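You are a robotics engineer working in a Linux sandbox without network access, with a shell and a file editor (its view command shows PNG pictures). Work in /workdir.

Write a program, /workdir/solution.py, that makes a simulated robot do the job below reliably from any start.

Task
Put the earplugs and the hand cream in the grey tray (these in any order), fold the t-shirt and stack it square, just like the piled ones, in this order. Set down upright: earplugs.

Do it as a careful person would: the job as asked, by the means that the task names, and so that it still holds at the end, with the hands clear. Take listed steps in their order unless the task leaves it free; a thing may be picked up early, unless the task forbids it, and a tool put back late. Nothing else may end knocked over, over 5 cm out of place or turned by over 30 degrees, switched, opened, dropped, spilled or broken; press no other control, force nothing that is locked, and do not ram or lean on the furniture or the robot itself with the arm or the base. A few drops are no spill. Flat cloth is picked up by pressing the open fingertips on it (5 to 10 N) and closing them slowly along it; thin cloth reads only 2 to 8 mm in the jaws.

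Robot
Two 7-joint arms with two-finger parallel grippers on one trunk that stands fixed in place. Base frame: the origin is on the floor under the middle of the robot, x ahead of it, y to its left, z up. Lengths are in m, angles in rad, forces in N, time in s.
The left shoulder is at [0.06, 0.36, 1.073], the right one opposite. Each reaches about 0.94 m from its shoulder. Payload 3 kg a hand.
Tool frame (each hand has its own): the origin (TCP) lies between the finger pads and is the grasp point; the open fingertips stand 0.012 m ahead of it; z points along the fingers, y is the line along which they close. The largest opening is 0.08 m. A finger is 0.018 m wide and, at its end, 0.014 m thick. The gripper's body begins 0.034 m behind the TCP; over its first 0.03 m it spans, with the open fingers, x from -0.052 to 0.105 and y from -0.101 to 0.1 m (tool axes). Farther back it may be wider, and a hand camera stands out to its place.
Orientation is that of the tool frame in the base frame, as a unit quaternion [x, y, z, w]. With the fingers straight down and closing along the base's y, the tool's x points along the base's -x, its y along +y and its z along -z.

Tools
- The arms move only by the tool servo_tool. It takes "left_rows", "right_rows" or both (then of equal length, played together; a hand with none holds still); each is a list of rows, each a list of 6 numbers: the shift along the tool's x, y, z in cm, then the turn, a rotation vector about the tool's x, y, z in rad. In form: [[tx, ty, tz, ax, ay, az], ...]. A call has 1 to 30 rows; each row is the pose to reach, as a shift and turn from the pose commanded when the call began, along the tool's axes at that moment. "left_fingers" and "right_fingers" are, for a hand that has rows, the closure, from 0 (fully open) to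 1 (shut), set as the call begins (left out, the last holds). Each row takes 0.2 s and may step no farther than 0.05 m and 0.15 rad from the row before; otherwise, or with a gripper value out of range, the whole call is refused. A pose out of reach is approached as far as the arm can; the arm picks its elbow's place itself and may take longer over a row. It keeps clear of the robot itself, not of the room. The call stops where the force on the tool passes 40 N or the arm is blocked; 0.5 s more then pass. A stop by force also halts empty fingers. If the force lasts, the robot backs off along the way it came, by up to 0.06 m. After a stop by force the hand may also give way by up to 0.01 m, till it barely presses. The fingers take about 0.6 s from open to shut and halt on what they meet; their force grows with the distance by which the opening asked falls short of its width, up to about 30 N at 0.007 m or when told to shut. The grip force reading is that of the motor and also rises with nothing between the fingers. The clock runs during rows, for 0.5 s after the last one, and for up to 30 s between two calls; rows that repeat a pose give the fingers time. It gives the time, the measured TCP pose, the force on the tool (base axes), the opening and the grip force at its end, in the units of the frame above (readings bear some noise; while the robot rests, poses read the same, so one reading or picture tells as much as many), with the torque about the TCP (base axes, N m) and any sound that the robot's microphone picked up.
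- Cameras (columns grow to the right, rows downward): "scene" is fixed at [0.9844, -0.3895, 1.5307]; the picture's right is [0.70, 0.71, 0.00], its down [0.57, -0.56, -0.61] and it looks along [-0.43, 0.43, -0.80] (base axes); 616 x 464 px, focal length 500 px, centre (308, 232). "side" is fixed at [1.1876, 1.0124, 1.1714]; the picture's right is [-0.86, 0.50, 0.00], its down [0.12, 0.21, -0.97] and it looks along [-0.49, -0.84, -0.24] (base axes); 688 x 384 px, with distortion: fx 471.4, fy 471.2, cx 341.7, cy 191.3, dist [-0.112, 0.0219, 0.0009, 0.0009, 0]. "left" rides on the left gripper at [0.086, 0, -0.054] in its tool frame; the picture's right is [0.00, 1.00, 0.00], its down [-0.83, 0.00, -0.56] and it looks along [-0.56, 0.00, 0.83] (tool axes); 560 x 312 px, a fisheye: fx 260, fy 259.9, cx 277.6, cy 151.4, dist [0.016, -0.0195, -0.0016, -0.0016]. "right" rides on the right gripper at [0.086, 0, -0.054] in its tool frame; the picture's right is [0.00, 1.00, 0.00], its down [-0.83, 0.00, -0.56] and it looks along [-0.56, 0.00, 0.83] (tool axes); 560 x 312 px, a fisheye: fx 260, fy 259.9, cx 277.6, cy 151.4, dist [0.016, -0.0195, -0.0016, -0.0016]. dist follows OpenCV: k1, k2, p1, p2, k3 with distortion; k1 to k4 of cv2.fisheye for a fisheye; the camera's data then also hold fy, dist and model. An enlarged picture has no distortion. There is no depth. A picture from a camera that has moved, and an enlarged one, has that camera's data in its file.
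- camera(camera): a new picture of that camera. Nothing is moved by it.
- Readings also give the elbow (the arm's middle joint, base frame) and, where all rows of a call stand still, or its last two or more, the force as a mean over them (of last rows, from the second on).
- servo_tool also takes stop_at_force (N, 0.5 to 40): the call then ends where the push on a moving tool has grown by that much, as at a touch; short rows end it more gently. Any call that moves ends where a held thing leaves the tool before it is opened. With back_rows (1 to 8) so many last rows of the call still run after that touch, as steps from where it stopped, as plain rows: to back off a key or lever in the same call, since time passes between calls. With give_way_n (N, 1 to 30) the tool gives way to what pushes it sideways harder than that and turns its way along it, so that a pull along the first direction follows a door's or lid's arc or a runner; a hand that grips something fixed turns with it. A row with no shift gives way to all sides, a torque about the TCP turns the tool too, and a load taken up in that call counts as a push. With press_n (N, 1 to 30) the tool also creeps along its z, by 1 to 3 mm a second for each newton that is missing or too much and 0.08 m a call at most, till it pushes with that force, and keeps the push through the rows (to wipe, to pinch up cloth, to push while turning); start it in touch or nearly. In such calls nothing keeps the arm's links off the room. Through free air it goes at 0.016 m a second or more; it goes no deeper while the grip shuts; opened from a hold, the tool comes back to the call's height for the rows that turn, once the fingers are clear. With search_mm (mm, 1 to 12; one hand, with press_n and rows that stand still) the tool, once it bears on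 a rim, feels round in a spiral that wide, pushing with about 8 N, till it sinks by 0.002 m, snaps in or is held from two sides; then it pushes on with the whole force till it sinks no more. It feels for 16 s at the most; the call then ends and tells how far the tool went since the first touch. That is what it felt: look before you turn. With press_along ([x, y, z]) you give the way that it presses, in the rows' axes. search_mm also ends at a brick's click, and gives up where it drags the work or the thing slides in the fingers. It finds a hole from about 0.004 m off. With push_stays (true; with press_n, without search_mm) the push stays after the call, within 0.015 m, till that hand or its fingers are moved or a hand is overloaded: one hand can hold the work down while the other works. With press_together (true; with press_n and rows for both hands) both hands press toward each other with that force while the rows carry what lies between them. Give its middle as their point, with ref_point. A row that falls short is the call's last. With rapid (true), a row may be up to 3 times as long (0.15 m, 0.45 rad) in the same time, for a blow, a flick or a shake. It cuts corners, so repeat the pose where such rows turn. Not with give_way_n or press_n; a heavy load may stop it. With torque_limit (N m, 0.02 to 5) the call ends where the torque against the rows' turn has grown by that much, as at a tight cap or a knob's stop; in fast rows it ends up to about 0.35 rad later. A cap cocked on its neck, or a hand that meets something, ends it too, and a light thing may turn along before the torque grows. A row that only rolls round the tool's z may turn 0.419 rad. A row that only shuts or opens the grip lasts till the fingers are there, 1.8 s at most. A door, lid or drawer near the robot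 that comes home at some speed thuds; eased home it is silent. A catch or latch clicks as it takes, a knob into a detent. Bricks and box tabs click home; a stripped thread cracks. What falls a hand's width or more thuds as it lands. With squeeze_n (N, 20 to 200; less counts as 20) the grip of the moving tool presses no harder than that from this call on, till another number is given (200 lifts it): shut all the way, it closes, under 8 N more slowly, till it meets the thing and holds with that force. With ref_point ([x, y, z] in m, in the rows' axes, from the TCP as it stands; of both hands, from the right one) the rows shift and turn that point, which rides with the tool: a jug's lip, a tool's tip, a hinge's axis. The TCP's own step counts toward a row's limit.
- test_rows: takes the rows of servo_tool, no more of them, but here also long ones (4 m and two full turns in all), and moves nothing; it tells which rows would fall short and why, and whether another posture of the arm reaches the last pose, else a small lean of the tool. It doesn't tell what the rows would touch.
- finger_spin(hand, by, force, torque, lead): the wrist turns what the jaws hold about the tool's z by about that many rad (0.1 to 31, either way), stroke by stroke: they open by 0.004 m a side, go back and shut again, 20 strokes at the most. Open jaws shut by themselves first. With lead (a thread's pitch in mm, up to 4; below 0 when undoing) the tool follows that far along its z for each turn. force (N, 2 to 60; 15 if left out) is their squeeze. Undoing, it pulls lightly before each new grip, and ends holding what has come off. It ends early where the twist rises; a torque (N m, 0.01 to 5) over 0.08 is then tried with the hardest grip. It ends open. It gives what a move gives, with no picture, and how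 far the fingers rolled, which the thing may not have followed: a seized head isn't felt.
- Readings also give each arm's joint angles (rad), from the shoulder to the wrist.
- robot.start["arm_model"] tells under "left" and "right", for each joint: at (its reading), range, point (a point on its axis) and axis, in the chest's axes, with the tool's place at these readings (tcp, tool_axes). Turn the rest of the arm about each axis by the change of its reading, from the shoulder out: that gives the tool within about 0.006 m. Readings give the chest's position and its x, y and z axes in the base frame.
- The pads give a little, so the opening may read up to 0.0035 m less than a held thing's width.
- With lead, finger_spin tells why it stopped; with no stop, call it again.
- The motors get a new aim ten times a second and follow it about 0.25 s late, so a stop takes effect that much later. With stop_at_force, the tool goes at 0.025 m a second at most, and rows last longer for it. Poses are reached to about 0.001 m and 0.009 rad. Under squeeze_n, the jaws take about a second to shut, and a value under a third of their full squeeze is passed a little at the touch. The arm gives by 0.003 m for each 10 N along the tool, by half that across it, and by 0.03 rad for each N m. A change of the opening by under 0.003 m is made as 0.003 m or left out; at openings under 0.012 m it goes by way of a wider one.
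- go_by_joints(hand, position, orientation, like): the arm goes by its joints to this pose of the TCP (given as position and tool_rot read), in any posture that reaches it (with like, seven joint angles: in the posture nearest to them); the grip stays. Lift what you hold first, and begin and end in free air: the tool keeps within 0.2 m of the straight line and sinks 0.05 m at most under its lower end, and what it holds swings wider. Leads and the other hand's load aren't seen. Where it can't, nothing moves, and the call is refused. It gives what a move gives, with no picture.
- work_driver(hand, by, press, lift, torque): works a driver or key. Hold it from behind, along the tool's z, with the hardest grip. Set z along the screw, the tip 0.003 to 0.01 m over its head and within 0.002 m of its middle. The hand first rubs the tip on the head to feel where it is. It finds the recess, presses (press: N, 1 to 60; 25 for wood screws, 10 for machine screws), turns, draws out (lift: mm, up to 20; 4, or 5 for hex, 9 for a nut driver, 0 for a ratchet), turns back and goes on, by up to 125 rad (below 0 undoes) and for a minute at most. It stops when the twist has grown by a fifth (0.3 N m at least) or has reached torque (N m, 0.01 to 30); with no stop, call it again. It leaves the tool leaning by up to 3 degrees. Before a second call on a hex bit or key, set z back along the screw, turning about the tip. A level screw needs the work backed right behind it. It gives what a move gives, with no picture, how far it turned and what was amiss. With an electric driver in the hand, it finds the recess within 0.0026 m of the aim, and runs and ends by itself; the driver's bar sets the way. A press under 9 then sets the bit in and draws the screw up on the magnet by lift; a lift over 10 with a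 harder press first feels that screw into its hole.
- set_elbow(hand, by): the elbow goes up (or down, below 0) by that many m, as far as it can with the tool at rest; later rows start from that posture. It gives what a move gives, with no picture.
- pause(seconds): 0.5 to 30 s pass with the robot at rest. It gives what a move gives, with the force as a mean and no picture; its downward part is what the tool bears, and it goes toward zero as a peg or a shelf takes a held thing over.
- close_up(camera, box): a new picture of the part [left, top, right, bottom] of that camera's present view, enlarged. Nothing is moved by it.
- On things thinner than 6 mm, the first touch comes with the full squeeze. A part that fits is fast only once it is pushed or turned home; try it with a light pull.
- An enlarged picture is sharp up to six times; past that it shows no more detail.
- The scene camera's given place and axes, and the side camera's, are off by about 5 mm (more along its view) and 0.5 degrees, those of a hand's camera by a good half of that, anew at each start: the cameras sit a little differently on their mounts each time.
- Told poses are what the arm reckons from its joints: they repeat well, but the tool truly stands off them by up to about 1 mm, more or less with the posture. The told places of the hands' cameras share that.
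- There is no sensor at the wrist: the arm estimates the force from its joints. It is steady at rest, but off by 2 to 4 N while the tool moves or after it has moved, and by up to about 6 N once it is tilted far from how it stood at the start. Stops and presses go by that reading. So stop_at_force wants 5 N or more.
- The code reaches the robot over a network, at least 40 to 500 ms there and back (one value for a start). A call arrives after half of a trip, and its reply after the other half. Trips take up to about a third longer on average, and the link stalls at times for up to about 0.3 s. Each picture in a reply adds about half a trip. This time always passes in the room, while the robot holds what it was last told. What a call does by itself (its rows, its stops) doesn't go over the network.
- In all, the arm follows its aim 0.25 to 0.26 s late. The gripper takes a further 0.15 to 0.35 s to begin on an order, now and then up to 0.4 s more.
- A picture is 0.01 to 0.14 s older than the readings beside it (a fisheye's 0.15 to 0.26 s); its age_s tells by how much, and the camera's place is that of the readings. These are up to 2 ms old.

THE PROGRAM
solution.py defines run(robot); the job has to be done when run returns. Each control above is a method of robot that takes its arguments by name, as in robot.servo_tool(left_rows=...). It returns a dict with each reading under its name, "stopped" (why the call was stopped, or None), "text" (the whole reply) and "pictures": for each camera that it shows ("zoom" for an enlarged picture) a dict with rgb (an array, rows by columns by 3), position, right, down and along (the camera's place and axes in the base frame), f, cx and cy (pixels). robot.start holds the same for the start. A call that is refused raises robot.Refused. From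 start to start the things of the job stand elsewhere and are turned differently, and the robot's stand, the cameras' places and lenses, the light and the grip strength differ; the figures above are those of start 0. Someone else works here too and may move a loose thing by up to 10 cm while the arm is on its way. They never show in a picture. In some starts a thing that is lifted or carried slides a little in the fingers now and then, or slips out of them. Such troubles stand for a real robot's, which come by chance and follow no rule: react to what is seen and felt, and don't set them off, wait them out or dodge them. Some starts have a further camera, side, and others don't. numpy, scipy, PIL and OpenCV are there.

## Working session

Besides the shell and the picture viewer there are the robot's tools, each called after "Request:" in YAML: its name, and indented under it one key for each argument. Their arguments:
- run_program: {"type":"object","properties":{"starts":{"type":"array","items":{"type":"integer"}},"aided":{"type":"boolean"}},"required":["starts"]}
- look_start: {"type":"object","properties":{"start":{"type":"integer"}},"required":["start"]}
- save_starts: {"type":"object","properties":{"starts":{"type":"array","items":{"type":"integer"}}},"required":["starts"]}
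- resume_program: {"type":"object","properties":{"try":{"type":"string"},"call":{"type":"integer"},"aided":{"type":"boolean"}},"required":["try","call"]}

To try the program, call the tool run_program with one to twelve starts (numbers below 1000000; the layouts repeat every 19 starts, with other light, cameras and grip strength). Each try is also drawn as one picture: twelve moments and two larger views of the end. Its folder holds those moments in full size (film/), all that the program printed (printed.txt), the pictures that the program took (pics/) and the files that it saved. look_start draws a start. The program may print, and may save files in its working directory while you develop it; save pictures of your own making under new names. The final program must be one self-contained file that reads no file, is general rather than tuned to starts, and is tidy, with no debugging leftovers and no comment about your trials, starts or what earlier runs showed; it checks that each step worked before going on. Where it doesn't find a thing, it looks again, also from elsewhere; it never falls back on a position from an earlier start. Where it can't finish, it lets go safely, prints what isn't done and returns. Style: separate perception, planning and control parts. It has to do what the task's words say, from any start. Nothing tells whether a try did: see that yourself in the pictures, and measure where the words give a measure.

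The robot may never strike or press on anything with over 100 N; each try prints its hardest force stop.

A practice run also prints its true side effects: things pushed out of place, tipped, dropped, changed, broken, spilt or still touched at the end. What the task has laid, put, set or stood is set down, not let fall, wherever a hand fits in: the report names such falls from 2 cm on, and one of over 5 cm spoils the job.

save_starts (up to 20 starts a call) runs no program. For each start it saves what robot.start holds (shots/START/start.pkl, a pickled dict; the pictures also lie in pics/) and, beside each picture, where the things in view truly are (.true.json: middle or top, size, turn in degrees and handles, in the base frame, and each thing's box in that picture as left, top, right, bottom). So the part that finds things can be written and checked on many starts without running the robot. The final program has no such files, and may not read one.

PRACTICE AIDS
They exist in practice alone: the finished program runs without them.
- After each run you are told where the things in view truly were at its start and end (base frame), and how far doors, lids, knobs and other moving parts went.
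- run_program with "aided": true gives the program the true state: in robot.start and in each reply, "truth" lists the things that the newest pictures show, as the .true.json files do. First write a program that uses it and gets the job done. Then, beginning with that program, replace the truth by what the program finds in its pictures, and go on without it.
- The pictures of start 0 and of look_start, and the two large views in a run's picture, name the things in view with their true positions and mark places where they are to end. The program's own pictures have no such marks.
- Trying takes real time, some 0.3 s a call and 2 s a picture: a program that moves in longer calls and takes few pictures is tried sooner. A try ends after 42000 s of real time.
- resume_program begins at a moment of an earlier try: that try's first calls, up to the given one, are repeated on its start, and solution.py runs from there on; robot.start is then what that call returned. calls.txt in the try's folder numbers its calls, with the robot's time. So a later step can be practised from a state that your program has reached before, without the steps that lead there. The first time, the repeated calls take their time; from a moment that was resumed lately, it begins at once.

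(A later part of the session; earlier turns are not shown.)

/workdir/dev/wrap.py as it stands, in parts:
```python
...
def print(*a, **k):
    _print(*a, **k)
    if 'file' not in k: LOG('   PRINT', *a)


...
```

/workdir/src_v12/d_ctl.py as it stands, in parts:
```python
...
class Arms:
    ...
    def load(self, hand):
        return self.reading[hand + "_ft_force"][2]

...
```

View /workdir/v/o.png

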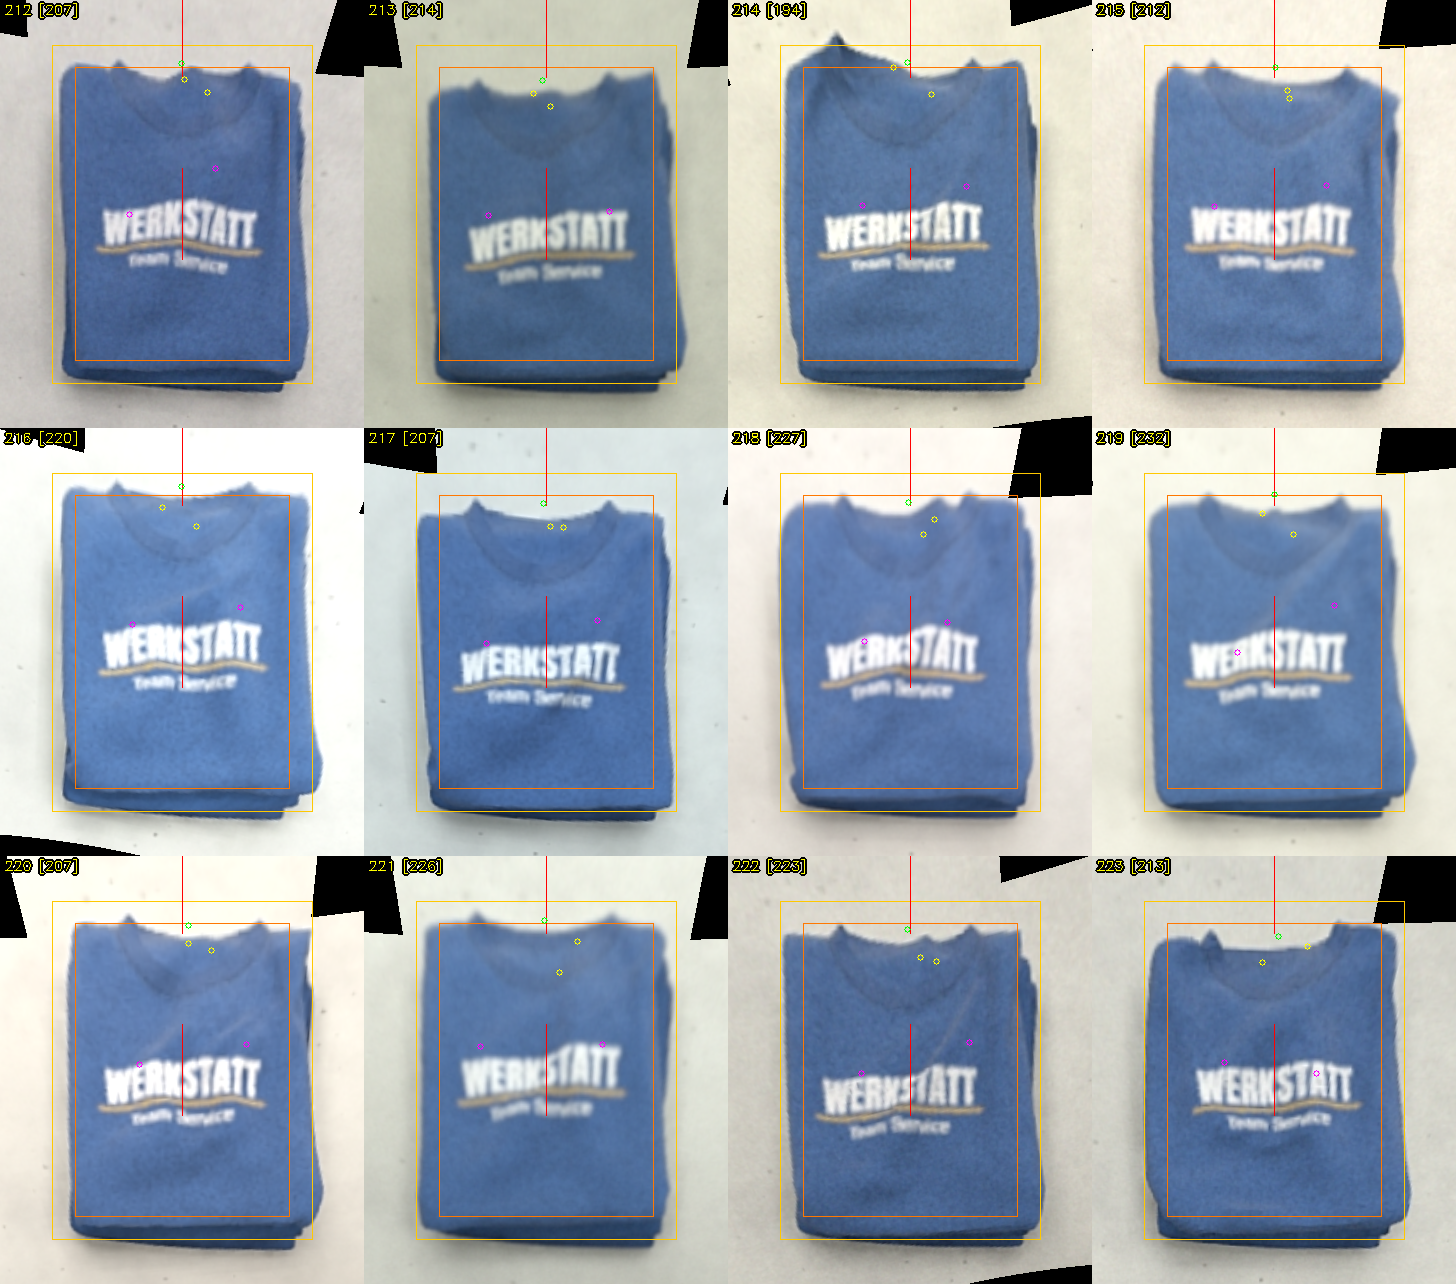

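```bash
cd /workdir && python3 - <<'E'
import json,glob
n=0
for f in sorted(glob.glob('shots/*/pics/*.true.json')):
    for t in json.load(open(f))['things']:
        if 'folded' in t['name'] and n<6: print(f,t); n+=1
E
cat src/c_plan.py; sed -n 288,310p src/e_job.py; cat dev/r_var.py
```

```text
# ------------------------------------------------------------------------------------ planning

EASY_STRETCH, FULL_STRETCH = 0.69, 0.705
MIDDLE_YAW = {"left": -55, "right": 55}
PILE_GYRATION = (0.125, 0.145, 0.165)
PUSH_CREEP = 0.25
EASY_JOINTS = [0, 0.3, 0, 1.8, 0, 1.2, 0]


def tool_axes(angles):
    """The axes of a hand from its lean about x and y and its yaw, in radians."""
    turn = Rotation.from_rotvec([*angles[:2], 0]) * Rotation.from_euler("z", angles[2])
    return turn.as_matrix() @ np.diag([-1.0, 1, -1])


def tool_angles(hand, axes):
    """The inverse of tool_axes, with the yaw counted the way round that this wrist can turn."""
    lean = np.arccos(np.clip(-axes[2, 2], -1, 1)) * unit(heading(axes[:, 2]) - 90)
    yaw = heading(tool_axes([*lean, 0]).T @ axes[:, 0] * [1, -1, 1])
    return np.append(lean, np.radians(wrap(yaw - MIDDLE_YAW[hand]) + MIDDLE_YAW[hand]))


def pose(xy, z, yaw=0, tilt=0, toward=None):
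    """A hand pointing down, turned by yaw, its fingers leaning by tilt toward a heading."""
    lean = tilt * unit((yaw if toward is None else toward) - 90)
    return Pose(lifted(xy, z), tool_axes(np.radians([*lean, yaw])))


def shifted(start, by):
    return Pose(start.point + by, start.axes)


def raised(start, by):
    return shifted(start, (0, 0, by))


def turn_between(start, end):
    return Rotation.from_matrix(start.axes.T @ end.axes)


def stretch(hand, target):
    """The distance from the shoulder to the wrist's centre at a pose."""
    flange = target.point - 0.2104 * target.axes[:, 2] - SHOULDER[hand]
    axial = flange @ target.axes[:, 2]
    return np.hypot(axial, np.linalg.norm(flange - axial * target.axes[:, 2]) - 0.088)


def reaching(hand, xy, z, yaw=None, tilt=0, limit=EASY_STRETCH):
    """A pose that leans away from the shoulder by tilt, or as much more as it takes to get there."""
    outward = heading(xy - SHOULDER[hand][:2])
    poses = [pose(xy, z, outward if yaw is None else yaw, lean, outward) for lean in range(tilt, 90, 2)]
    stretches = np.array([stretch(hand, target) for target in poses])
    return poses[np.argmax(stretches <= max(limit, stretches.min() + 0.002))]


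def straight_ahead(y):
    return Place(np.array([0, y]), 0)


def abreast(line, along, z, half_span, tilt=0, yaws=(-90, 90)):
    """Both hands side by side, so far along a line, as when they hold up a cloth."""
    return {hand: reaching(hand, spot(line, along, side * half_span), z, yaw, tilt)
            for hand, side, yaw in zip(HANDS, (1, -1), yaws)}


def in_line(middle, angle, z, half_span, tilt=0):
    """Both hands on a line; the angle points from the right hand to the left one."""
    return {"left": reaching("left", middle + half_span * unit(angle), z, angle - 180, tilt, 0.70),
            "right": reaching("right", middle - half_span * unit(angle), z, angle, tilt, 0.70)}


def fingertips_at(target, gap):
    """The pose that has the lower edge of its fingertips a gap above the target's point."""
    lean = np.arccos(np.clip(-target.axes[2, 2], -1, 1))
    height = FINGERTIP * np.cos(lean) + 0.009 * np.sin(lean)
    return shifted(target, np.append(-FINGERTIP * target.axes[:2, 2], gap + height))


def plan_tracks(starts, legs, step):
    """The poses of each hand, row by row. A leg is a Swing or just the poses to go to."""
    paces = {"even": lambda s: s, "soft": lambda s: (1 - np.cos(np.pi * s)) / 2,
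             "start": lambda s: 1 - np.cos(np.pi * s / 2), "stop": lambda s: np.sin(np.pi * s / 2)}
    legs = [leg if isinstance(leg, Swing) else Swing(None, "even", leg) for leg in legs]
    tracks = {hand: [starts[hand]] for hand in HANDS if any(hand in leg.poses for leg in legs)}
    for rows, pace, poses in legs:
        ends = {hand: np.array([[*point, *tool_angles(hand, axes)]
                                for point, axes in (track[-1], poses.get(hand, track[-1]))])
                for hand, track in tracks.items()}
        rows = rows or 1 + int(max(max(distance(a[:3], b[:3]) / step, distance(a[3:], b[3:]) / 0.14)
                                   for a, b in ends.values()))
        for hand, (start, end) in ends.items():
            way = start + np.outer(paces[pace](np.arange(1, rows + 1) / rows), end - start)
            tracks[hand] += [Pose(row[:3], tool_axes(row[3:])) for row in way]
    return tracks


def in_tray(jar, centre, tray):
    along, across = local(tray, centre)
    return abs(along) < TRAY_LENGTH / 2 - jar.radius + 0.01 and abs(across) < TRAY_WIDTH / 2 - jar.radius + 0.01


def plan_slot(jar, tray, other, other_centre):
    """The place in the tray where a jar and the fingers fit, with the hand's yaw as its angle."""
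    along, across = Grid((-0.052, 0.053), (-0.016, 0.017), 0.002).points.reshape(-1, 2).T
    fingers = 0.02 if jar.turn else 0
    other_along, other_across = local(tray, other_centre)
    apart = np.hypot((abs(along - other_along) - fingers).clip(0), across - other_across)
    room = np.min([TRAY_LENGTH / 2 - TRAY_WALL - abs(along) - jar.radius - fingers,
                   TRAY_WIDTH / 2 - TRAY_WALL - abs(across) - jar.radius,
                   apart - jar.radius - other.radius], 0)
    best = np.argmax(room.clip(None, 0.011) - 0.02 * np.hypot(along - jar.slot, across))
    return Place(spot(tray, along[best], across[best]), tray.angle + jar.turn)


def plan_jar_move(centre, slot, z, obstacles):
    """The poses to take a standing jar and to set it down, with the open fingers well clear."""
    best, best_cost = None, np.inf
    for yaw in range(-135, 76, 15):
        for tilt in range(0, 31, 5):
            poses = pose(centre, z, yaw, tilt), pose(slot.centre, z, slot.angle, tilt)
            if max(stretch("left", target) for target in poses) <= FULL_STRETCH:
                fingers = centre + np.outer([-0.05, 0.05], unit(yaw + 90))
                room = distance(obstacles[:, None], fingers).min(initial=0.035)
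                cost = tilt / 1500 + abs(yaw - slot.angle) / 30000 - room
                if cost < best_cost:
                    best, best_cost = poses, cost
                break
    return best


def plan_carry(start, end, other, other_centre):
    """The legs that carry a jar, no higher than the tray's wall and the other jar call for."""
    way = plan_tracks({"left": start}, [{"left": end}], 0.02)["left"]
    hurdles = [other.height if distance(at.point[:2], other_centre) < 0.085 else TRAY_HEIGHT for at in way]
    return [{"left": raised(at, hurdle + 0.014)} for at, hurdle in zip(way, hurdles)]


def plan_tray_hold(tray, jars):
    """The point of a long wall, as distances along and across the tray, that is clear of the jars."""
    def cost(point):
        inner_finger = spot(tray, point[0], point[1] / 2)
        room = min(distance(inner_finger, place.centre) - jar.radius for jar, place in jars.items())
        return 0.02 * (point[0] - point[1]) - min(room, 0.02)

    wall = (TRAY_WIDTH - TRAY_WALL) / 2
    return min(((along, across) for along in np.linspace(-0.062, 0.02, 9) for across in (wall, -wall)), key=cost)


def misplacement(place, goal):
    """How far a place is from a goal, with 6 degrees counting as much as a centimetre."""
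    return max(distance(place.centre, goal.centre), abs(wrap(place.angle - goal.angle)) / 600)


def plan_drag(pile, goal, bench, left_limit):
    """Where to press on the pile and the curve to drag that point along, as places of the finger.

    The pile turns about the finger as a trailer does. Curves are tried for several spreads of its
    friction, and the shortest one that ends at the goal's angle for all of them is taken.
    """
    start = pile.place
    pins = np.array([(0, 0)] + [(0.11 * size * a, 0.08 * size * b) for size in (0.3, 0.6, 1)
                                for a in (-1, 0, 1) for b in (-1, 0, 1) if a or b])
    bends = Grid((-0.36, 0.37), (-0.36, 0.37), 0.04).points.reshape(-1, 2)
    pins, bends = np.repeat(pins, len(bends), 0), np.tile(bends, (len(pins), 1))
    first, last = spot(start, *pins.T), spot(goal, *pins.T)
    s = np.linspace(0, 1, 25)[:, None, None]
    curves = first + s * (last - first) + 2 * s * (1 - s) * bends
    arm, bearing = np.linalg.norm(pins, axis=1), heading(pins)
    angles = [np.full((len(PILE_GYRATION), len(pins)), float(start.angle))]
    for step in np.diff(curves, axis=0):
        lever = arm[:, None] * unit(angles[-1] + bearing)
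        angles.append(angles[-1] + np.degrees(cross(lever, step) / (np.square(PILE_GYRATION)[:, None] + arm ** 2)))
    miss = np.mean(wrap(angles[-1] - goal.angle) ** 2, 0)
    angles = np.array(angles)[:, 1]
    centres = curves - arm[:, None] * unit(angles + bearing)
    sweep = centres[..., 1] + abs(unit(angles)[..., ::-1]) @ [pile.length / 2, pile.width / 2]
    excess = [distance(curves, SHOULDER["right"][:2]) - 0.785,
              bench.front + 0.03 - curves[..., 0],
              min(bench.front + 0.07, start.centre[0]) - centres[..., 0],
              min(start.centre[1], goal.centre[1]) - 0.1 - centres[..., 1],
              sweep - np.maximum(left_limit, np.maximum(sweep[0], sweep[-1]))]
    length = distance(curves[1:], curves[:-1]).sum(0)
    best = np.argmin(miss / 36 + length / 0.12 + arm / 0.2 + 400 * np.clip(excess, 0, None).max(1).sum(0))
    count = int(length[best] / 0.02) + 3
    way = np.r_[0, np.cumsum(distance(curves[1:, best], curves[:-1, best]))] + 1e-6 * np.arange(len(s))
    x, y, angle = (np.interp(np.linspace(0, way[-1], count), way, values)
                   for values in (*curves[:, best].T, angles[:, best]))
    return [Place(np.array(point), turn - angle.mean()) for *point, turn in zip(x, y, angle)]


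def plan_push(pile, goal, way):
    """The places that two fingers pass as they push the pile by its rim, and where it stops.

    The way is the push's angle to the pile: 0 from its lower end, -90 from its left side. The pile
    follows like a cart. How sharply it turns is set by the fingers' offset from its middle and by
    the slant of their push, which also makes them creep along the rim.
    """
    depth, breadth = (pile.width, pile.length) if way else (pile.length, pile.width)

    def course(offset, first_slant, last_slant, length, steps=16):
        slants = np.linspace(first_slant, last_slant, steps)
        offsets = offset + PUSH_CREEP * np.r_[0, np.cumsum(slants)] * length / steps
        turns = np.degrees(-(offsets[1:] + slants * depth / 2) / PILE_GYRATION[1] ** 2 * length / steps)
        angles = pile.place.angle + way + np.r_[0, np.cumsum(turns)]
        headings = angles[1:] - turns / 2
        moves = (unit(headings) + slants[:, None] * unit(headings + 90)) * length / steps
        places = Place(pile.place.centre + np.cumsum(np.vstack([[0, 0], moves]), 0), angles)
        return Place(spot(places, -depth / 2 - 0.012, offsets), angles), Place(places.centre[-1], angles[-1] - way)

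    def misfit(plan):
        fingers, end = course(*plan)
        overreach = max(distance(fingers.centre, SHOULDER["right"][:2]).max() - 0.78, 0)
        return [*(end.centre - goal.centre) / 0.01, wrap(end.angle - goal.angle) / 8, overreach / 0.002,
                *plan[:3] / [0.15, 0.5, 0.5]]

    most = np.array([breadth / 2 - 0.08, 0.4, 0.4, 0.5])
    plan = least_squares(misfit, [0, 0, 0, 0.1], bounds=(most * [-1, -1, -1, 0], most), x_scale=most).x
    fingers, end = course(*plan, int(plan[3] / 0.015) + 2)
    return [Place(*place) for place in zip(*fingers)], end


            opening = min(opening + wider, 0.07)
            self.arms.release(list(targets), opening, (0, 0, 0.04))
        raise Trouble("the cloth could not be pinched")

    def lane(self):
        """The middle of the free stretch of table between the pile and the tray."""
        pile_edge = rectangle(*self.pile)[:, 1].max()
        return np.clip((pile_edge + self.tray.centre[1] - TRAY_WIDTH / 2) / 2, -0.01, 0.03)

    def see_cuffs(self):
        def find_roughly(picture):
            outlines = cloth_outlines([picture], self.bench, 0.006, pile=self.pile)
            return outlines and find_cuffs(outlines[0])

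        def find_closely(picture):
            outlines = cloth_outlines([picture], self.bench, 0.006, Grid.around(middle, 0.2, 0.001), self.pile)
            return outlines and find_cuffs(outlines[0])

        rough = self.search("shirt's cuffs", "right", (0.56, self.pile.place.centre[1] + 0.42), find_roughly, 0.3)
        middle = (rough[0].point + rough[1].point) / 2
        return self.search("shirt's cuffs", "right", middle - [0.04, 0], find_closely, 0.2)

    def spread(self):
import os as _os
def dev(robot):
    s = int(_os.getcwd().split('start')[-1]); v = [5, 9][s % 2]
    note('variant', v)
    Arms.smooth.__defaults__ = (v,)
    inner = Job.smooth_corner
    def run(job):
        job.lies_square(); scene(job)
        inner(job); scene(job)
    Job.smooth_corner = run
    hooks()
    _final_run(Spy(robot))
```

```bash
cd /workdir && ls shots | head -30; grep -l -r "folded" shots start0 2>/dev/null | head; grep -rh -o "'name': 'folded[^}]*}" runs/*/printed.txt runs/*/log.txt 2>/dev/null | head -5; grep -rl "folded" runs --include=*.json | head -3; df -h /workdir | tail -1
```

```text
0
1
10
100
101
102
103
104
105
106
107
108
109
11
110
111
112
113
114
115
116
117
118
119
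12
120
121
122
123
124
'name': 'folded work t-shirt', 'centre': [0.693, -0.444, 0.769], 'size': [0.286, 0.372, 0.02], 'yaw': -164.0, 'tilt': 0, 'foot_top_z': [0.76, 0.779]}
'name': 'folded work t-shirt', 'centre': [0.687, -0.449, 0.749], 'size': [0.286, 0.372, 0.02], 'yaw': -166.0, 'tilt': 0, 'foot_top_z': [0.736, 0.762]}
'name': 'folded work t-shirt', 'centre': [0.655, -0.436, 0.769], 'size': [0.286, 0.372, 0.02], 'yaw': -164.0, 'tilt': 0, 'foot_top_z': [0.76, 0.779]}
'name': 'folded work t-shirt', 'centre': [0.65, -0.44, 0.749], 'size': [0.286, 0.372, 0.02], 'yaw': -166.0, 'tilt': 0, 'foot_top_z': [0.736, 0.762]}
'name': 'folded work t-shirt', 'centre': [0.724, -0.523, 0.769], 'yaw': -165.0, 'tilt': 0}
/dev/vda        252G  4.0G   78G   5% /
```

```bash
cd /workdir && grep -h "STATE survey" runs/080_*/log.txt | grep -o "'pile': Box.*width=[^)]*)" | head -12; grep -rh -o "{'name': 'work t-shirt[^}]*}" runs/*/printed.txt runs/*/log.txt 2>/dev/null | tail -3; ls /workdir /workdir/dev; cat NOTES* 2>/dev/null | head -80
```

```text
'pile': Box(place=Place(centre=np.array([ 0.80455822, -0.70626337]), angle=(6.127487272571996)), length=(0.33111152973821634), width=(0.2690918863838274)
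'pile': Box(place=Place(centre=np.array([ 0.80227038, -0.58645154]), angle=(0.5386132289237414)), length=(0.32815253076459927), width=(0.26805634425793695)
'pile': Box(place=Place(centre=np.array([ 0.7884343 , -0.57588539]), angle=(-12.993502399373597)), length=(0.33268994896370063), width=(0.27125180445530006)
'pile': Box(place=Place(centre=np.array([ 0.78574447, -0.71543643]), angle=(-0.5504516034147217)), length=(0.3291338941369192), width=(0.26874003217794934)
'pile': Box(place=Place(centre=np.array([ 0.77661185, -0.66691921]), angle=(12.117391201356204)), length=(0.33427926620669024), width=(0.27109374667682334)
'pile': Box(place=Place(centre=np.array([ 0.79328483, -0.68505969]), angle=(2.1783205106299772)), length=(0.33064907364266677), width=(0.26978137729632967)
'pile': Box(place=Place(centre=np.array([ 0.80468651, -0.71924279]), angle=(2.188303510838959)), length=(0.33147620249333404), width=(0.26767106525838297)
'pile': Box(place=Place(centre=np.array([ 0.78040098, -0.71070788]), angle=(-7.844626977231258)), length=(0.3278417988809533), width=(0.26747070052784405)
'pile': Box(place=Place(centre=np.array([ 0.81332703, -0.65154703]), angle=(-4.65434236337974)), length=(0.3299453637533512), width=(0.2693853827606817)
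'pile': Box(place=Place(centre=np.array([ 0.82625261, -0.64533074]), angle=(0.40116941859336724)), length=(0.3300384669664536), width=(0.2688532830765135)
'pile': Box(place=Place(centre=np.array([ 0.78475284, -0.66010425]), angle=(-13.349916399850345)), length=(0.3303393586464812), width=(0.2688832247881178)
'pile': Box(place=Place(centre=np.array([ 0.78932683, -0.73089084]), angle=(4.170740730306376)), length=(0.3322388958273073), width=(0.2693346050640995)
{'name': 'work t-shirt', 'centre': [0.637, -0.413, 0.791], 'corners': [[0.827, -0.514, 0.79], [0.717, -0.242, 0.796], [0.471, -0.3, 0.805], [0.571, -0.608, 0.802]], 'top_z': 0.823, 'own_corners': [[0.739, -0.554, 0.781], [0.66, -0.55, 0.781], [0.692, -0.43, 0.795], [0.615, -0.47, 0.78]], 'lies_open': 0.28, 'neck': [0.687, -0.578, 0.782]}
{'name': 'work t-shirt', 'centre': [0.712, -0.504, 0.791], 'corners': [[0.898, -0.605, 0.788], [0.789, -0.338, 0.804], [0.555, -0.384, 0.805], [0.638, -0.696, 0.8]], 'top_z': 0.828, 'lies_open': 0.27, 'neck': [0.756, -0.669, 0.781]}
{'name': 'work t-shirt', 'centre': [0.636, -0.703, 0.791], 'corners': [[0.813, -0.805, 0.799], [0.764, -0.532, 0.788], [0.482, -0.599, 0.803], [0.496, -0.837, 0.808]], 'top_z': 0.829, 'lies_open': 0.27, 'neck': [0.805, -0.683, 0.782]}
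/workdir:
__pycache__
build.sh
dev
pics
runs
shots
solution.py
solution_v12.py
src
src_v1
src_v10
src_v11
src_v12
src_v2
src_v3
src_v4
src_v5
src_v6
src_v7
src_v8
src_v9
start0
v

/workdir/dev:
base.txt
caps.py
cor.py
dry.py
dry2.py
dry3.py
e1.py
e10.py
e11.py
e12.py
e13.py
e14.py
e15.py
e16.py
e17.py
e18.py
e19.py
e2.py
e20.py
e21.py
e22.py
e3.py
e4.py
e5.py
e6.py
e7.py
e8.py
e9.py
ed.py
fin.py
geo.py
homes.pkl
lay.sh
len.py
lg.sh
lib0.py
m.py
mk.py
mm.py
mock.py
o.py
om.py
op.py
op2.py
op3.py
op4.py
op5.py
p.sh
pv.py
r_flap.py
r_full.py
r_grip.py
r_hang.py
r_hang2.py
r_jars.py
r_lay.py
r_pin.py
r_push.py
r_sm.py
r_tip.py
r_tmp.py
r_var.py
r_virt.py
r_wipe.py
r_x.py
rl.sh
sc.py
search.py
see.py
sh.sh
sk.py
sm.sh
sz.py
tj.py
uv.py
views.py
wrap.py
zz.py
```

```bash
cd /workdir && grep -h "STOP" runs/0[67]*/log.txt runs/080*/log.txt | sed -E 's/^\[[0-9]+\] (\S+) .*STOP (.{0,40}).*/\1 \2/' | sed -E 's/[0-9.]+ N/X N/' | sort | uniq -c | sort -rn | head -20; grep -v "^ \|^STATE" runs/080_start215/log.txt | awk '{t=substr($4,3); printf "%s %s %.1f  ", $1,$2,t-p; p=t; for(i=6;i<=NF;i++) if($i !~ /^q/) printf "%s ", $i; print ""}' | sed -n 60,215p | cut -c1-150
```

```text
     35 lower<put_in_tray<fill_tray stopped in row 9 (left hand): the force 
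     32 lower<put_in_tray<fill_tray stopped in row 8 (left hand): the force 
     18 survey<dev<<module> stopped in row 12 (left hand): the force
      8 survey<dev<<module> stopped in row 13 (left hand): the force
      8 survey<dev<<module> stopped in row 11 (left hand): the force
      3 lower<put_in_tray<fill_tray stopped in row 10 (left hand): the force
      2 survey<dev<<module> stopped in row 10 (left hand): the force
      2 pat_crease<stack_shirt<dev stopped in row 2 (right hand): the force
      1 stand_up<fill_tray<dev stopped in row 7 (left hand): the held t
      1 put_in_tray<fill_tray<dev stopped in row 7 (left hand): the held t
      1 put_in_tray<fill_tray<dev stopped in row 5 (left hand): the held t
      1 put_in_tray<fill_tray<dev stopped in row 17 (left hand): the held 
      1 pat_crease<dev<<module> stopped in row 2 (right hand): the force
      1 lower<stand_up<fill_tray stopped in row 9 (left hand): the force 
      1 lower<stand_up<fill_tray stopped in row 6 (left hand): the force 
      1 lower<slide_tray<return_tray stopped in row 8 (left hand): the force 
      1 lower<pick<put_in_tray stopped in row 5 (left hand): the force 
      1 lower<pick<put_in_tray stopped in row 3 (left hand): the force 
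      1 drag<fetch_pile<stack_shirt stopped in row 3 (right hand): the force
[60] search<see_cuffs<spread -117.5  
[61] search<see_cuffs<spread 120.2  | r 0.586,-0.300,0.940 F-1,2,1 o79.9 g0 
[62] search<see_cuffs<spread -120.2  
[63] spread<insist<stack_shirt 123.0  | l 0.550,0.097,0.951 F1,0,-0 o39.9 g0 
[64] approach<pinch<pinch 2.2  | r 0.670,-0.329,0.761 F0,1,-0 o39.9 g0 
[65] touch_down<pinch<pinch 1.4  | r 0.671,-0.328,0.757 F-2,1,5 o39.9 g0 
[66] set_fingers<pinch<pinch 2.6  | r 0.671,-0.328,0.757 F-1,0,6 o4.0 g21 
[67] spread<insist<stack_shirt 2.4  | r 0.677,-0.381,0.846 F0,2,-1 o3.6 g21 
[68] approach<pinch<pinch 3.1  | l 0.619,-0.231,0.757 F2,1,-0 o39.9 g0 
[69] touch_down<pinch<pinch 1.4  | l 0.621,-0.232,0.756 F-1,3,6 o39.9 g0 
[70] set_fingers<pinch<pinch 2.6  | l 0.622,-0.233,0.756 F1,-0,7 o3.6 g21 
[71] spread<insist<stack_shirt 4.6  | l 0.559,0.325,1.396 F2,-4,-1 o4.0 g21 | r 0.560,-0.347,1.400 F2,5,-3 o3.6 g21 
[72] spread<insist<stack_shirt 5.9  | l 0.873,0.289,0.815 F1,1,-0 o3.6 g21 | r 0.871,-0.310,0.812 F1,1,-0 o3.6 g21 
[73] set_fingers<release<spread 1.6  | l 0.873,0.288,0.813 F0,-1,0 o60.1 g0 | r 0.871,-0.310,0.811 F2,0,-0 o60.4 g0 
[74] release<spread<insist 1.5  | l 0.872,0.289,0.893 F0,1,-0 o60.1 g0 | r 0.871,-0.311,0.892 F-0,3,0 o60.4 g0 
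[75] see_shirt<turn_over<insist 3.4  | l 0.561,0.160,1.099 F-0,1,-0 o79.9 g0 | r 0.562,-0.179,1.100 F-1,0,1 o79.9 g0 
[76] unwind<see_shirt<turn_over 3.0  | go_by_joints r 0.562,-0.179,1.100 
[77] see_shirt<turn_over<insist -158.7  
[78] see_shirt<turn_over<insist 0.0  
[79] approach<pinch<pinch 164.2  | l 0.701,0.168,0.756 F1,2,0 o39.9 g0 | r 0.730,-0.259,0.757 F-0,0,-0 o39.9 g0 
[80] touch_down<pinch<pinch 1.5  | l 0.701,0.168,0.755 F0,2,8 o39.9 g0 | r 0.731,-0.259,0.754 F-0,-0,7 o40.3 g0 
[81] set_fingers<pinch<pinch 5.8  | l 0.702,0.167,0.755 F1,2,7 o4.3 g6 | r 0.731,-0.259,0.754 F-0,-1,7 o5.0 g6 
[82] pinch<pinch<take_edge 1.4  | l 0.700,0.168,0.770 F2,-0,-2 o4.0 g6 | r 0.730,-0.259,0.770 F-1,1,-2 o5.0 g6 
[83] swing<turn_over<insist 3.6  | l 0.580,0.205,1.460 F2,-1,0 o3.6 g5 | r 0.582,-0.227,1.460 F0,1,-2 o4.6 g5 
[84] swing<turn_over<insist 6.9  | l 0.863,0.204,0.812 F0,0,1 o3.3 g4 | r 0.861,-0.228,0.812 F0,0,0 o4.3 g5 
[85] swing<turn_over<insist 1.0  | l 0.863,0.204,0.803 F1,0,-0 o3.3 g4 | r 0.861,-0.229,0.802 F-0,-1,0 o4.3 g6 
[86] set_fingers<release<turn_over 1.6  | l 0.863,0.205,0.802 F1,0,-0 o50.2 g0 | r 0.861,-0.229,0.802 F-0,-0,-1 o50.2 g0 
[87] release<turn_over<insist 1.2  | l 0.863,0.205,0.881 F1,0,-1 o50.2 g0 | r 0.861,-0.229,0.881 F-0,1,-2 o50.2 g0 
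[88] see_shirt<fold_in_half<insist 3.5  | l 0.561,0.160,1.102 F1,-1,-0 o79.9 g0 | r 0.561,-0.179,1.102 F-0,-0,-1 o79.9 g0 
[89] see_shirt<fold_in_half<insist -190.7  
[90] see_shirt<fold_in_half<insist 0.0  
[91] approach<pinch<pinch 195.6  | l 0.675,0.163,0.756 F0,1,1 o39.9 g0 | r 0.710,-0.194,0.756 F1,0,-0 o39.9 g0 
[92] touch_down<pinch<pinch 1.4  | l 0.676,0.163,0.754 F-1,0,8 o39.9 g0 | r 0.711,-0.194,0.754 F-1,-2,10 o40.3 g1 
[93] set_fingers<pinch<pinch 5.9  | l 0.677,0.163,0.754 F2,0,9 o5.0 g5 | r 0.712,-0.193,0.754 F-1,-0,8 o3.3 g20 
[94] pinch<pinch<take_edge 1.4  | l 0.675,0.163,0.769 F0,1,-2 o4.3 g4 | r 0.710,-0.194,0.768 F-0,-1,-1 o3.3 g21 
[95] swing<lay_lower_half<fold_in_half 3.6  | l 0.581,0.227,1.440 F1,-1,-2 o4.0 g3 | r 0.580,-0.134,1.440 F1,1,-2 o3.0 g21 
[96] swing<lay_lower_half<fold_in_half 5.3  | l 0.870,0.227,1.142 F1,-0,-1 o4.0 g3 | r 0.871,-0.138,1.142 F1,2,-1 o3.0 g21 
[97] swing<lay_lower_half<fold_in_half 3.4  | l 0.761,0.228,0.909 F1,-0,0 o4.0 g3 | r 0.761,-0.138,0.910 F-0,-0,-1 o3.0 g21 
[98] lay_lower_half<fold_in_half<insist -216.6  
[99] lay_lower_half<fold_in_half<insist 0.0  
[100] swing<lay_shoulders<fold_in_half 218.8  | l 0.727,0.210,0.900 F1,1,-1 o4.0 g3 | r 0.764,-0.152,0.900 F-0,2,-1 o3.0 g21 
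[101] swing<lay_shoulders<fold_in_half 1.8  | l 0.642,0.201,0.765 F1,1,-0 o4.0 g3 | r 0.680,-0.161,0.766 F-1,1,4 o3.0 g21 
[102] set_fingers<release<lay_shoulders 1.6  | l 0.642,0.201,0.765 F1,2,-1 o39.9 g0 | r 0.680,-0.162,0.765 F-1,2,1 o39.9 g0 
[103] release<lay_shoulders<fold_in_half 1.4  | l 0.642,0.201,0.845 F2,2,1 o39.9 g0 | r 0.679,-0.162,0.845 F0,0,-0 o39.9 g0 
[104] approach<drag<hang_out 3.6  | l 0.821,0.191,0.767 F2,-0,0 o39.9 g0 | r 0.840,-0.128,0.765 F-1,0,1 o39.9 g0 
[105] touch_down<drag<hang_out 1.5  | l 0.822,0.190,0.760 F-1,-0,-0 o39.9 g0 | r 0.842,-0.129,0.760 F-1,1,1 o39.9 g0 
[106] touch_down<drag<hang_out 1.4  | l 0.824,0.190,0.758 F-0,-1,6 o39.9 g0 | r 0.843,-0.128,0.758 F-1,-0,4 o39.9 g0 
[107] drag<hang_out<fold_in_half 6.3  | l 0.811,0.195,0.759 F-1,0,4 o39.9 g0 | r 0.811,-0.126,0.759 F-1,0,4 o39.9 g0 
[108] rise<drag<hang_out 1.4  | l 0.811,0.195,0.837 F2,-0,1 o39.9 g0 | r 0.810,-0.125,0.837 F0,2,0 o39.9 g0 
[109] see_shirt<see_half<stack_shirt 3.2  | l 0.562,0.215,1.101 F0,1,-0 o79.9 g0 | r 0.561,-0.124,1.100 F1,0,-0 o79.9 g0 
[110] see_shirt<see_half<stack_shirt -241.0  
[111] see_shirt<see_half<stack_shirt 0.0  
[112] search<see_pile<fetch_pile 245.2  | r 0.640,-0.680,1.159 F0,1,0 o79.9 g0 
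[113] unwind<search<see_pile 2.6  | go_by_joints r 0.641,-0.680,1.158 
[114] search<see_pile<fetch_pile -247.8  
[115] approach<drag<fetch_pile 250.9  | r 0.677,-0.716,0.798 F-1,-1,0 o20.1 g0 
[116] touch_down<drag<fetch_pile 1.5  | r 0.677,-0.716,0.790 F2,-0,0 o19.8 g0 
[117] touch_down<drag<fetch_pile 1.4  | r 0.677,-0.716,0.789 F-2,0,4 o20.1 g0 
[118] drag<fetch_pile<stack_shirt 5.6  | r 0.594,-0.330,0.787 F-1,-4,12 o19.1 g0 
[119] rise<drag<fetch_pile 1.2  | r 0.593,-0.328,0.863 F1,-0,-0 o20.1 g0 
[120] search<see_pile<fetch_pile 2.3  | r 0.501,-0.429,1.160 F-0,-0,-1 o79.9 g0 
[121] search<see_pile<fetch_pile -262.9  
[122] approach<drag<fetch_pile 265.9  | r 0.649,-0.444,0.800 F0,-2,-1 o20.5 g0 
[123] touch_down<drag<fetch_pile 1.5  | r 0.650,-0.444,0.791 F0,0,-1 o20.5 g0 
[124] touch_down<drag<fetch_pile 1.4  | r 0.650,-0.444,0.789 F-1,-0,5 o20.5 g0 
[125] drag<fetch_pile<stack_shirt 1.4  | r 0.637,-0.431,0.788 F2,-1,6 o20.5 g0 
[126] rise<drag<fetch_pile 1.4  | r 0.635,-0.430,0.864 F-1,0,1 o20.5 g0 
[127] search<see_pile<fetch_pile 2.3  | r 0.500,-0.430,1.161 F1,0,1 o79.9 g0 
[128] search<see_pile<fetch_pile -273.9  
[129] take_crease<fold_onto_pile<stack_shirt 279.0  | l 0.865,0.165,0.841 F2,-1,0 o79.9 g0 | r 0.594,-0.082,0.881 F0,-1,-1 o79.9 g0 
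[130] approach<pinch<pinch 1.6  | l 0.863,0.164,0.763 F0,-1,1 o49.8 g0 
[131] touch_down<pinch<pinch 1.5  | l 0.865,0.165,0.759 F1,0,5 o49.8 g0 
[132] touch_down<pinch<pinch 1.4  | l 0.866,0.164,0.759 F-2,1,8 o49.8 g0 
[133] set_fingers<pinch<pinch 5.8  | l 0.868,0.165,0.758 F-1,0,9 o6.3 g5 
[134] take_crease<fold_onto_pile<stack_shirt 1.6  | l 0.859,0.164,0.786 F0,2,-0 o5.6 g3 
[135] gets_to<take_crease<fold_onto_pile 2.8  | r 0.623,0.158,0.816 F1,1,-1 o79.9 g0 
[136] approach<pinch<pinch 1.6  | r 0.619,0.157,0.762 F1,1,-1 o50.2 g0 
[137] touch_down<pinch<pinch 1.4  | r 0.624,0.158,0.758 F-3,0,9 o50.2 g0 
[138] set_fingers<pinch<pinch 5.3  | r 0.625,0.158,0.758 F2,3,8 o4.3 g21 
[139] set_fingers<release<pinch 3.5  | r 0.625,0.158,0.759 F2,-0,0 o59.4 g0 
[140] release<pinch<take_crease 1.1  | r 0.623,0.158,0.791 F0,-0,-0 o59.4 g0 
[141] approach<pinch<pinch 1.7  | r 0.619,0.158,0.763 F1,1,0 o59.4 g0 
[142] touch_down<pinch<pinch 1.4  | r 0.622,0.159,0.758 F-1,-1,8 o59.7 g0 
[143] set_fingers<pinch<pinch 5.9  | r 0.624,0.159,0.758 F-0,-1,10 o7.9 g9 
[144] fold_onto_pile<stack_shirt<dev 5.6  | l 0.628,0.007,1.380 F1,-1,-3 o5.3 g2 | r 0.612,-0.244,1.375 F-0,0,-2 o7.3 g8 
[145] fold_onto_pile<stack_shirt<dev 3.5  | l 0.472,-0.362,1.336 F3,1,-1 o3.6 g22 | r 0.591,-0.580,1.314 F1,3,-1 o6.9 g7 
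[146] fold_onto_pile<stack_shirt<dev 3.2  | l 0.711,-0.238,1.056 F0,-0,-0 o3.6 g21 | r 0.822,-0.461,1.018 F-0,1,0 o6.9 g8 
[147] fold_onto_pile<stack_shirt<dev 3.2  | l 0.469,-0.364,0.817 F3,1,0 o3.6 g21 | r 0.614,-0.567,0.817 F-1,0,0 o6.9 g7 
[148] set_fingers<release<fold_onto_pile 1.5  | l 0.469,-0.364,0.817 F2,2,0 o39.6 g0 | r 0.614,-0.567,0.817 F-1,0,-0 o39.9 g0 
[149] release<fold_onto_pile<stack_shirt 1.9  | l 0.452,-0.354,0.896 F-0,0,0 o39.6 g0 | r 0.597,-0.556,0.897 F-1,1,0 o39.9 g0 
[150] fold_onto_pile<stack_shirt<dev 3.4  | l 0.501,0.200,1.102 F-0,0,-2 o79.5 g0 | r 0.520,-0.433,1.150 F-1,-1,-0 o79.9 g0 
[151] search<lies_square<stack_shirt 1.2  | r 0.539,-0.433,1.161 F-0,1,-1 o79.9 g0 
[152] search<lies_square<stack_shirt -339.1  
[153] scene<stack_shirt<dev 0.0  
[154] approach<smooth<smooth_corner 342.8  | r 0.686,-0.331,0.822 F-1,1,0 o19.8 g0 
[155] touch_down<smooth<smooth_corner 1.4  | r 0.686,-0.330,0.812 F-1,1,0 o19.8 g0 
[156] touch_down<smooth<smooth_corner 1.4  | r 0.685,-0.330,0.805 F-1,0,2 o19.8 g0 
[157] touch_down<smooth<smooth_corner 1.4  | r 0.686,-0.329,0.802 F-0,1,6 o19.8 g0 
[158] set_fingers<smooth<smooth_corner 1.4  | r 0.686,-0.328,0.801 F-3,1,8 o25.7 g0 
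[159] smooth<smooth_corner<stack_shirt 1.6  | r 0.685,-0.326,0.802 F-1,1,7 o32.7 g0 
[160] smooth<smooth_corner<stack_shirt 1.5  | r 0.684,-0.323,0.802 F-1,1,7 o38.9 g0 
[161] smooth<smooth_corner<stack_shirt 1.6  | r 0.684,-0.320,0.802 F-1,-1,9 o46.9 g0 
[162] smooth<smooth_corner<stack_shirt 1.5  | r 0.683,-0.317,0.802 F-2,1,6 o53.5 g0 
[163] smooth<smooth_corner<stack_shirt 1.5  | r 0.682,-0.313,0.802 F-2,-2,8 o60.1 g0 
[164] smooth<smooth_corner<stack_shirt 1.5  | r 0.681,-0.310,0.803 F1,-0,7 o66.7 g0 
[165] smooth<smooth_corner<stack_shirt 1.7  | r 0.681,-0.307,0.803 F-1,0,7 o73.3 g0 
[166] smooth<smooth_corner<stack_shirt 1.6  | r 0.680,-0.303,0.803 F-0,1,8 o79.5 g0 
[167] rise<smooth<smooth_corner 1.2  | r 0.680,-0.304,0.889 F-1,-1,1 o79.9 g0 
[168] approach<smooth<smooth_corner 2.0  | r 0.664,-0.300,0.821 F1,-0,0 o20.1 g0 
[169] touch_down<smooth<smooth_corner 1.5  | r 0.664,-0.299,0.813 F-1,-0,-0 o20.1 g0 
[170] touch_down<smooth<smooth_corner 1.4  | r 0.665,-0.299,0.806 F-1,-1,1 o20.1 g0 
[171] touch_down<smooth<smooth_corner 1.4  | r 0.665,-0.299,0.803 F-3,-1,6 o20.1 g0 
[172] set_fingers<smooth<smooth_corner 1.4  | r 0.665,-0.298,0.803 F-1,-0,8 o25.4 g0 
[173] smooth<smooth_corner<stack_shirt 1.6  | r 0.665,-0.294,0.803 F-1,-1,4 o33.0 g0 
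[174] smooth<smooth_corner<stack_shirt 1.5  | r 0.666,-0.292,0.803 F-1,1,6 o39.6 g0 
[175] smooth<smooth_corner<stack_shirt 1.6  | r 0.666,-0.288,0.803 F0,-1,6 o46.2 g0 
[176] smooth<smooth_corner<stack_shirt 1.5  | r 0.666,-0.285,0.803 F-2,-1,8 o53.1 g0 
[177] smooth<smooth_corner<stack_shirt 1.5  | r 0.667,-0.282,0.803 F0,-0,9 o60.1 g0 
[178] smooth<smooth_corner<stack_shirt 1.6  | r 0.667,-0.278,0.803 F-2,-1,8 o67.0 g0 
[179] smooth<smooth_corner<stack_shirt 1.5  | r 0.667,-0.276,0.803 F-1,-1,7 o73.3 g0 
[180] smooth<smooth_corner<stack_shirt 1.5  | r 0.667,-0.272,0.804 F1,-1,9 o79.9 g0 
[181] rise<smooth<smooth_corner 1.2  | r 0.667,-0.273,0.889 F0,1,-0 o79.9 g0 
[182] scene<stack_shirt<dev -383.3  
[183] search<lies_square<stack_shirt 386.2  | r 0.539,-0.432,1.161 F1,-0,-1 o79.9 g0 
[184] search<lies_square<stack_shirt -386.2  
[185] search<see_jars<slide_tray 388.7  | l 0.620,0.382,1.101 F-0,2,-0 o79.5 g0 
[186] search<see_jars<slide_tray -388.7  
[187] approach<slide_tray<return_tray 391.8  | l 0.645,0.477,0.802 F-0,1,-0 o28.1 g0 
[188] lower<slide_tray<return_tray 2.6  | l 0.645,0.476,0.761 F2,1,-0 o28.1 g0 
[189] set_fingers<slide_tray<return_tray 1.5  | l 0.645,0.477,0.761 F2,1,-1 o3.0 g21 
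[190] slide_tray<return_tray<dev 6.8  | l 0.647,0.417,0.761 F1,1,-2 o3.0 g21 
[191] slide_tray<return_tray<dev 7.0  | l 0.650,0.357,0.761 F1,2,-0 o3.0 g21 
[192] slide_tray<return_tray<dev 7.0  | l 0.652,0.297,0.761 F0,1,-1 o3.0 g21 
[193] slide_tray<return_tray<dev 6.2  | l 0.655,0.246,0.762 F2,2,-1 o3.0 g21 
[194] set_fingers<release<slide_tray 1.5  | l 0.655,0.246,0.763 F1,-0,-1 o24.8 g0 
[195] release<slide_tray<return_tray 1.4  | l 0.654,0.246,0.863 F1,2,-2 o24.8 g0 
[196] search<see_jars<slide_tray 2.0  | l 0.620,0.167,1.101 F1,-1,-0 o79.5 g0 
[197] search<see_jars<slide_tray -427.8  
[198] search<see_jars<fill_tray 429.4  | l 0.619,0.166,1.100 F-0,2,0 o79.5 g0 
[199] search<see_jars<fill_tray -429.4  
[200] search<see_pile<return_pile 432.0  | r 0.501,-0.432,1.161 F-0,-0,0 o79.9 g0 
[201] search<see_pile<return_pile -432.0  
[202] approach<push<return_pile 436.5  | r 0.557,-0.230,0.758 F-1,-0,0 o79.9 g0 
[203] push<return_pile<dev 19.7  | r 0.613,-0.684,0.756 F-1,1,0 o79.9 g0 
[204] push<return_pile<dev 1.7  | r 0.579,-0.677,0.861 F1,0,-1 o79.9 g0 
[205] search<see_pile<return_pile 2.4  | r 0.639,-0.681,1.161 F0,1,-0 o79.9 g0 
[206] search<see_pile<return_pile -460.3  
[207] approach<push<return_pile 464.8  | r 0.822,-0.496,0.757 F-2,-0,-0 o79.9 g0 
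[208] push<return_pile<dev 3.9  | r 0.804,-0.570,0.758 F0,1,1 o79.9 g0 
[209] push<return_pile<dev 1.6  | r 0.803,-0.534,0.863 F0,-1,-0 o79.9 g0 
[210] search<see_pile<return_pile 3.2  | r 0.641,-0.680,1.161 F-1,1,-1 o79.9 g0 
[211] unwind<search<see_pile 1.8  | go_by_joints r 0.641,-0.680,1.161 
[212] search<see_pile<return_pile -475.3  
```

```bash
cd /workdir && grep -B3 -A2 -E "(pat_crease|drag<fetch).*STOP" runs/0[67]*/log.txt runs/080*/log.txt | grep -v STATE | cut -c1-260
```

```text
runs/063_start168/log.txt-      T folded work t-shirt 0.650,-0.449,0.769 -150.0
runs/063_start168/log.txt-      T folded work t-shirt 0.637,-0.453,0.749 -153.0
runs/063_start168/log.txt-[9] pat_crease<dev<<module> 8 t=264.9 w=38342 | r 0.674,-0.292,0.853 F3,-0,0 o60.1 g0 q0.2,0.5,-0.1,2.0,0.1,0.7,-0.4
runs/063_start168/log.txt:[10] pat_crease<dev<<module> 2 t=267.8 w=38374 | r 0.676,-0.292,0.807 F0,-2,3 o60.1 g0 q0.2,0.6,-0.1,1.9,0.1,0.6,-0.4 STOP stopped in row 2 (right hand): the force on the tool changed by as much as was asked; the 
runs/063_start168/log.txt-[11] rise<pat_crease<dev 2 t=269.0 w=38386 | r 0.675,-0.292,0.896 F1,0,-0 o60.1 g0 q0.2,0.4,-0.1,2.0,0.1,0.8,-0.4
runs/063_start168/log.txt-[12] pat_crease<dev<<module> 4 t=270.5 w=38390 | r 0.740,-0.418,0.852 F1,-1,-0 o60.1 g0 q0.0,0.7,-0.1,1.7,0.1,0.8,-0.6
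--
runs/069_start172/log.txt-[144] fold_onto_pile<stack_shirt<dev 9 t=291.0 w=43593 | l 0.501,0.200,1.101 F-1,-0,-0 o79.6 g0 q0.1,-0.3,0.2,2.3,0.1,1.1,0.3 | r 0.519,-0.436,1.150 F1,-1,-2 o79.9 g0 q0.2,-0.3,-0.3,2.2,-0.1,1.3,-0.1
runs/069_start172/log.txt-[145] pat_crease<stack_shirt<dev 9 t=294.3 w=43595 | r 0.685,-0.292,0.853 F-0,0,-1 o59.9 g0 q0.3,0.5,-0.2,1.9,0.1,0.7,-0.4
runs/069_start172/log.txt:[146] pat_crease<stack_shirt<dev 2 t=297.4 w=43648 | r 0.685,-0.291,0.807 F0,0,3 o59.9 g0 q0.3,0.6,-0.2,1.9,0.2,0.6,-0.4 STOP stopped in row 2 (right hand): the force on the tool changed by as much as was asked; the 
runs/069_start172/log.txt-[147] rise<pat_crease<stack_shirt 2 t=299.3 w=43678 | r 0.686,-0.291,0.895 F1,-1,-0 o59.9 g0 q0.3,0.5,-0.2,1.9,0.1,0.8,-0.4
runs/069_start172/log.txt-[148] pat_crease<stack_shirt<dev 4 t=300.9 w=43679 | r 0.744,-0.419,0.853 F0,-0,-2 o59.9 g0 q0.1,0.7,-0.2,1.6,0.2,0.8,-0.6
--
runs/069_start175/log.txt-[113] drag<fetch_pile<stack_shirt 9 t=257.7 w=43067 | r 0.738,-0.632,0.797 F-2,-0,2 o19.8 g0 q-0.3,0.9,-0.1,1.4,0.1,0.8,-0.8
runs/069_start175/log.txt-[114] touch_down<drag<fetch_pile 3 t=259.2 w=43068 | r 0.738,-0.632,0.793 F-1,-0,-0 o19.8 g0 q-0.3,0.9,-0.1,1.4,0.1,0.8,-0.8
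runs/069_start175/log.txt-[115] touch_down<drag<fetch_pile 3 t=260.7 w=43069 | r 0.738,-0.632,0.789 F-3,-0,5 o19.8 g0 q-0.3,0.9,-0.1,1.4,0.1,0.8,-0.8
runs/069_start175/log.txt:[116] drag<fetch_pile<stack_shirt 25 t=262.1 w=43071 | r 0.728,-0.647,0.790 F-5,-1,2 o19.8 g0 q-0.3,0.9,-0.1,1.4,0.1,0.8,-0.9 STOP stopped in row 3 (right hand): the force on the tool passed its limit at 40 N (the reading
runs/069_start175/log.txt-   PRINT An attempt to slide the pile failed: a move was stopped: stopped in row 3 (right hand): the force on the tool passed its limit at 40 N (the readings are from after the stop); the commanded pose is now the measured one.
runs/069_start175/log.txt-[117] let_go<attempt<__exit__ 1 t=263.1 w=43073 | l 0.560,0.215,1.100 F-1,-0,-1 o79.5 g0 q0.1,-0.1,0.2,2.1,0.0,1.1,0.3 | r 0.728,-0.647,0.790 F-4,-1,2 o19.8 g0 q-0.3,0.9,-0.1,1.4,0.1,0.8,-0.9
--
runs/070_start197/log.txt-[150] fold_onto_pile<stack_shirt<dev 9 t=355.6 w=48929 | l 0.499,0.200,1.101 F-1,1,-1 o80.0 g0 q0.1,-0.3,0.2,2.3,0.1,1.1,0.3 | r 0.521,-0.428,1.150 F1,1,-1 o79.8 g0 q0.1,-0.3,-0.3,2.2,-0.1,1.3,-0.1
runs/070_start197/log.txt-[151] pat_crease<stack_shirt<dev 8 t=358.2 w=48930 | r 0.674,-0.283,0.855 F-0,1,-1 o59.8 g0 q0.3,0.5,-0.1,2.0,0.1,0.7,-0.4
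runs/070_start197/log.txt:[152] pat_crease<stack_shirt<dev 2 t=361.5 w=48984 | r 0.673,-0.283,0.808 F2,2,3 o59.9 g0 q0.3,0.6,-0.1,1.9,0.1,0.6,-0.4 STOP stopped in row 2 (right hand): the force on the tool changed by as much as was asked; the 
runs/070_start197/log.txt-[153] rise<pat_crease<stack_shirt 2 t=362.8 w=49009 | r 0.672,-0.284,0.896 F1,1,0 o59.8 g0 q0.3,0.4,-0.1,2.0,0.1,0.7,-0.4
runs/070_start197/log.txt-[154] pat_crease<stack_shirt<dev 4 t=365.2 w=49024 | r 0.736,-0.407,0.853 F0,2,-2 o59.8 g0 q0.1,0.7,-0.2,1.7,0.1,0.8,-0.6
```

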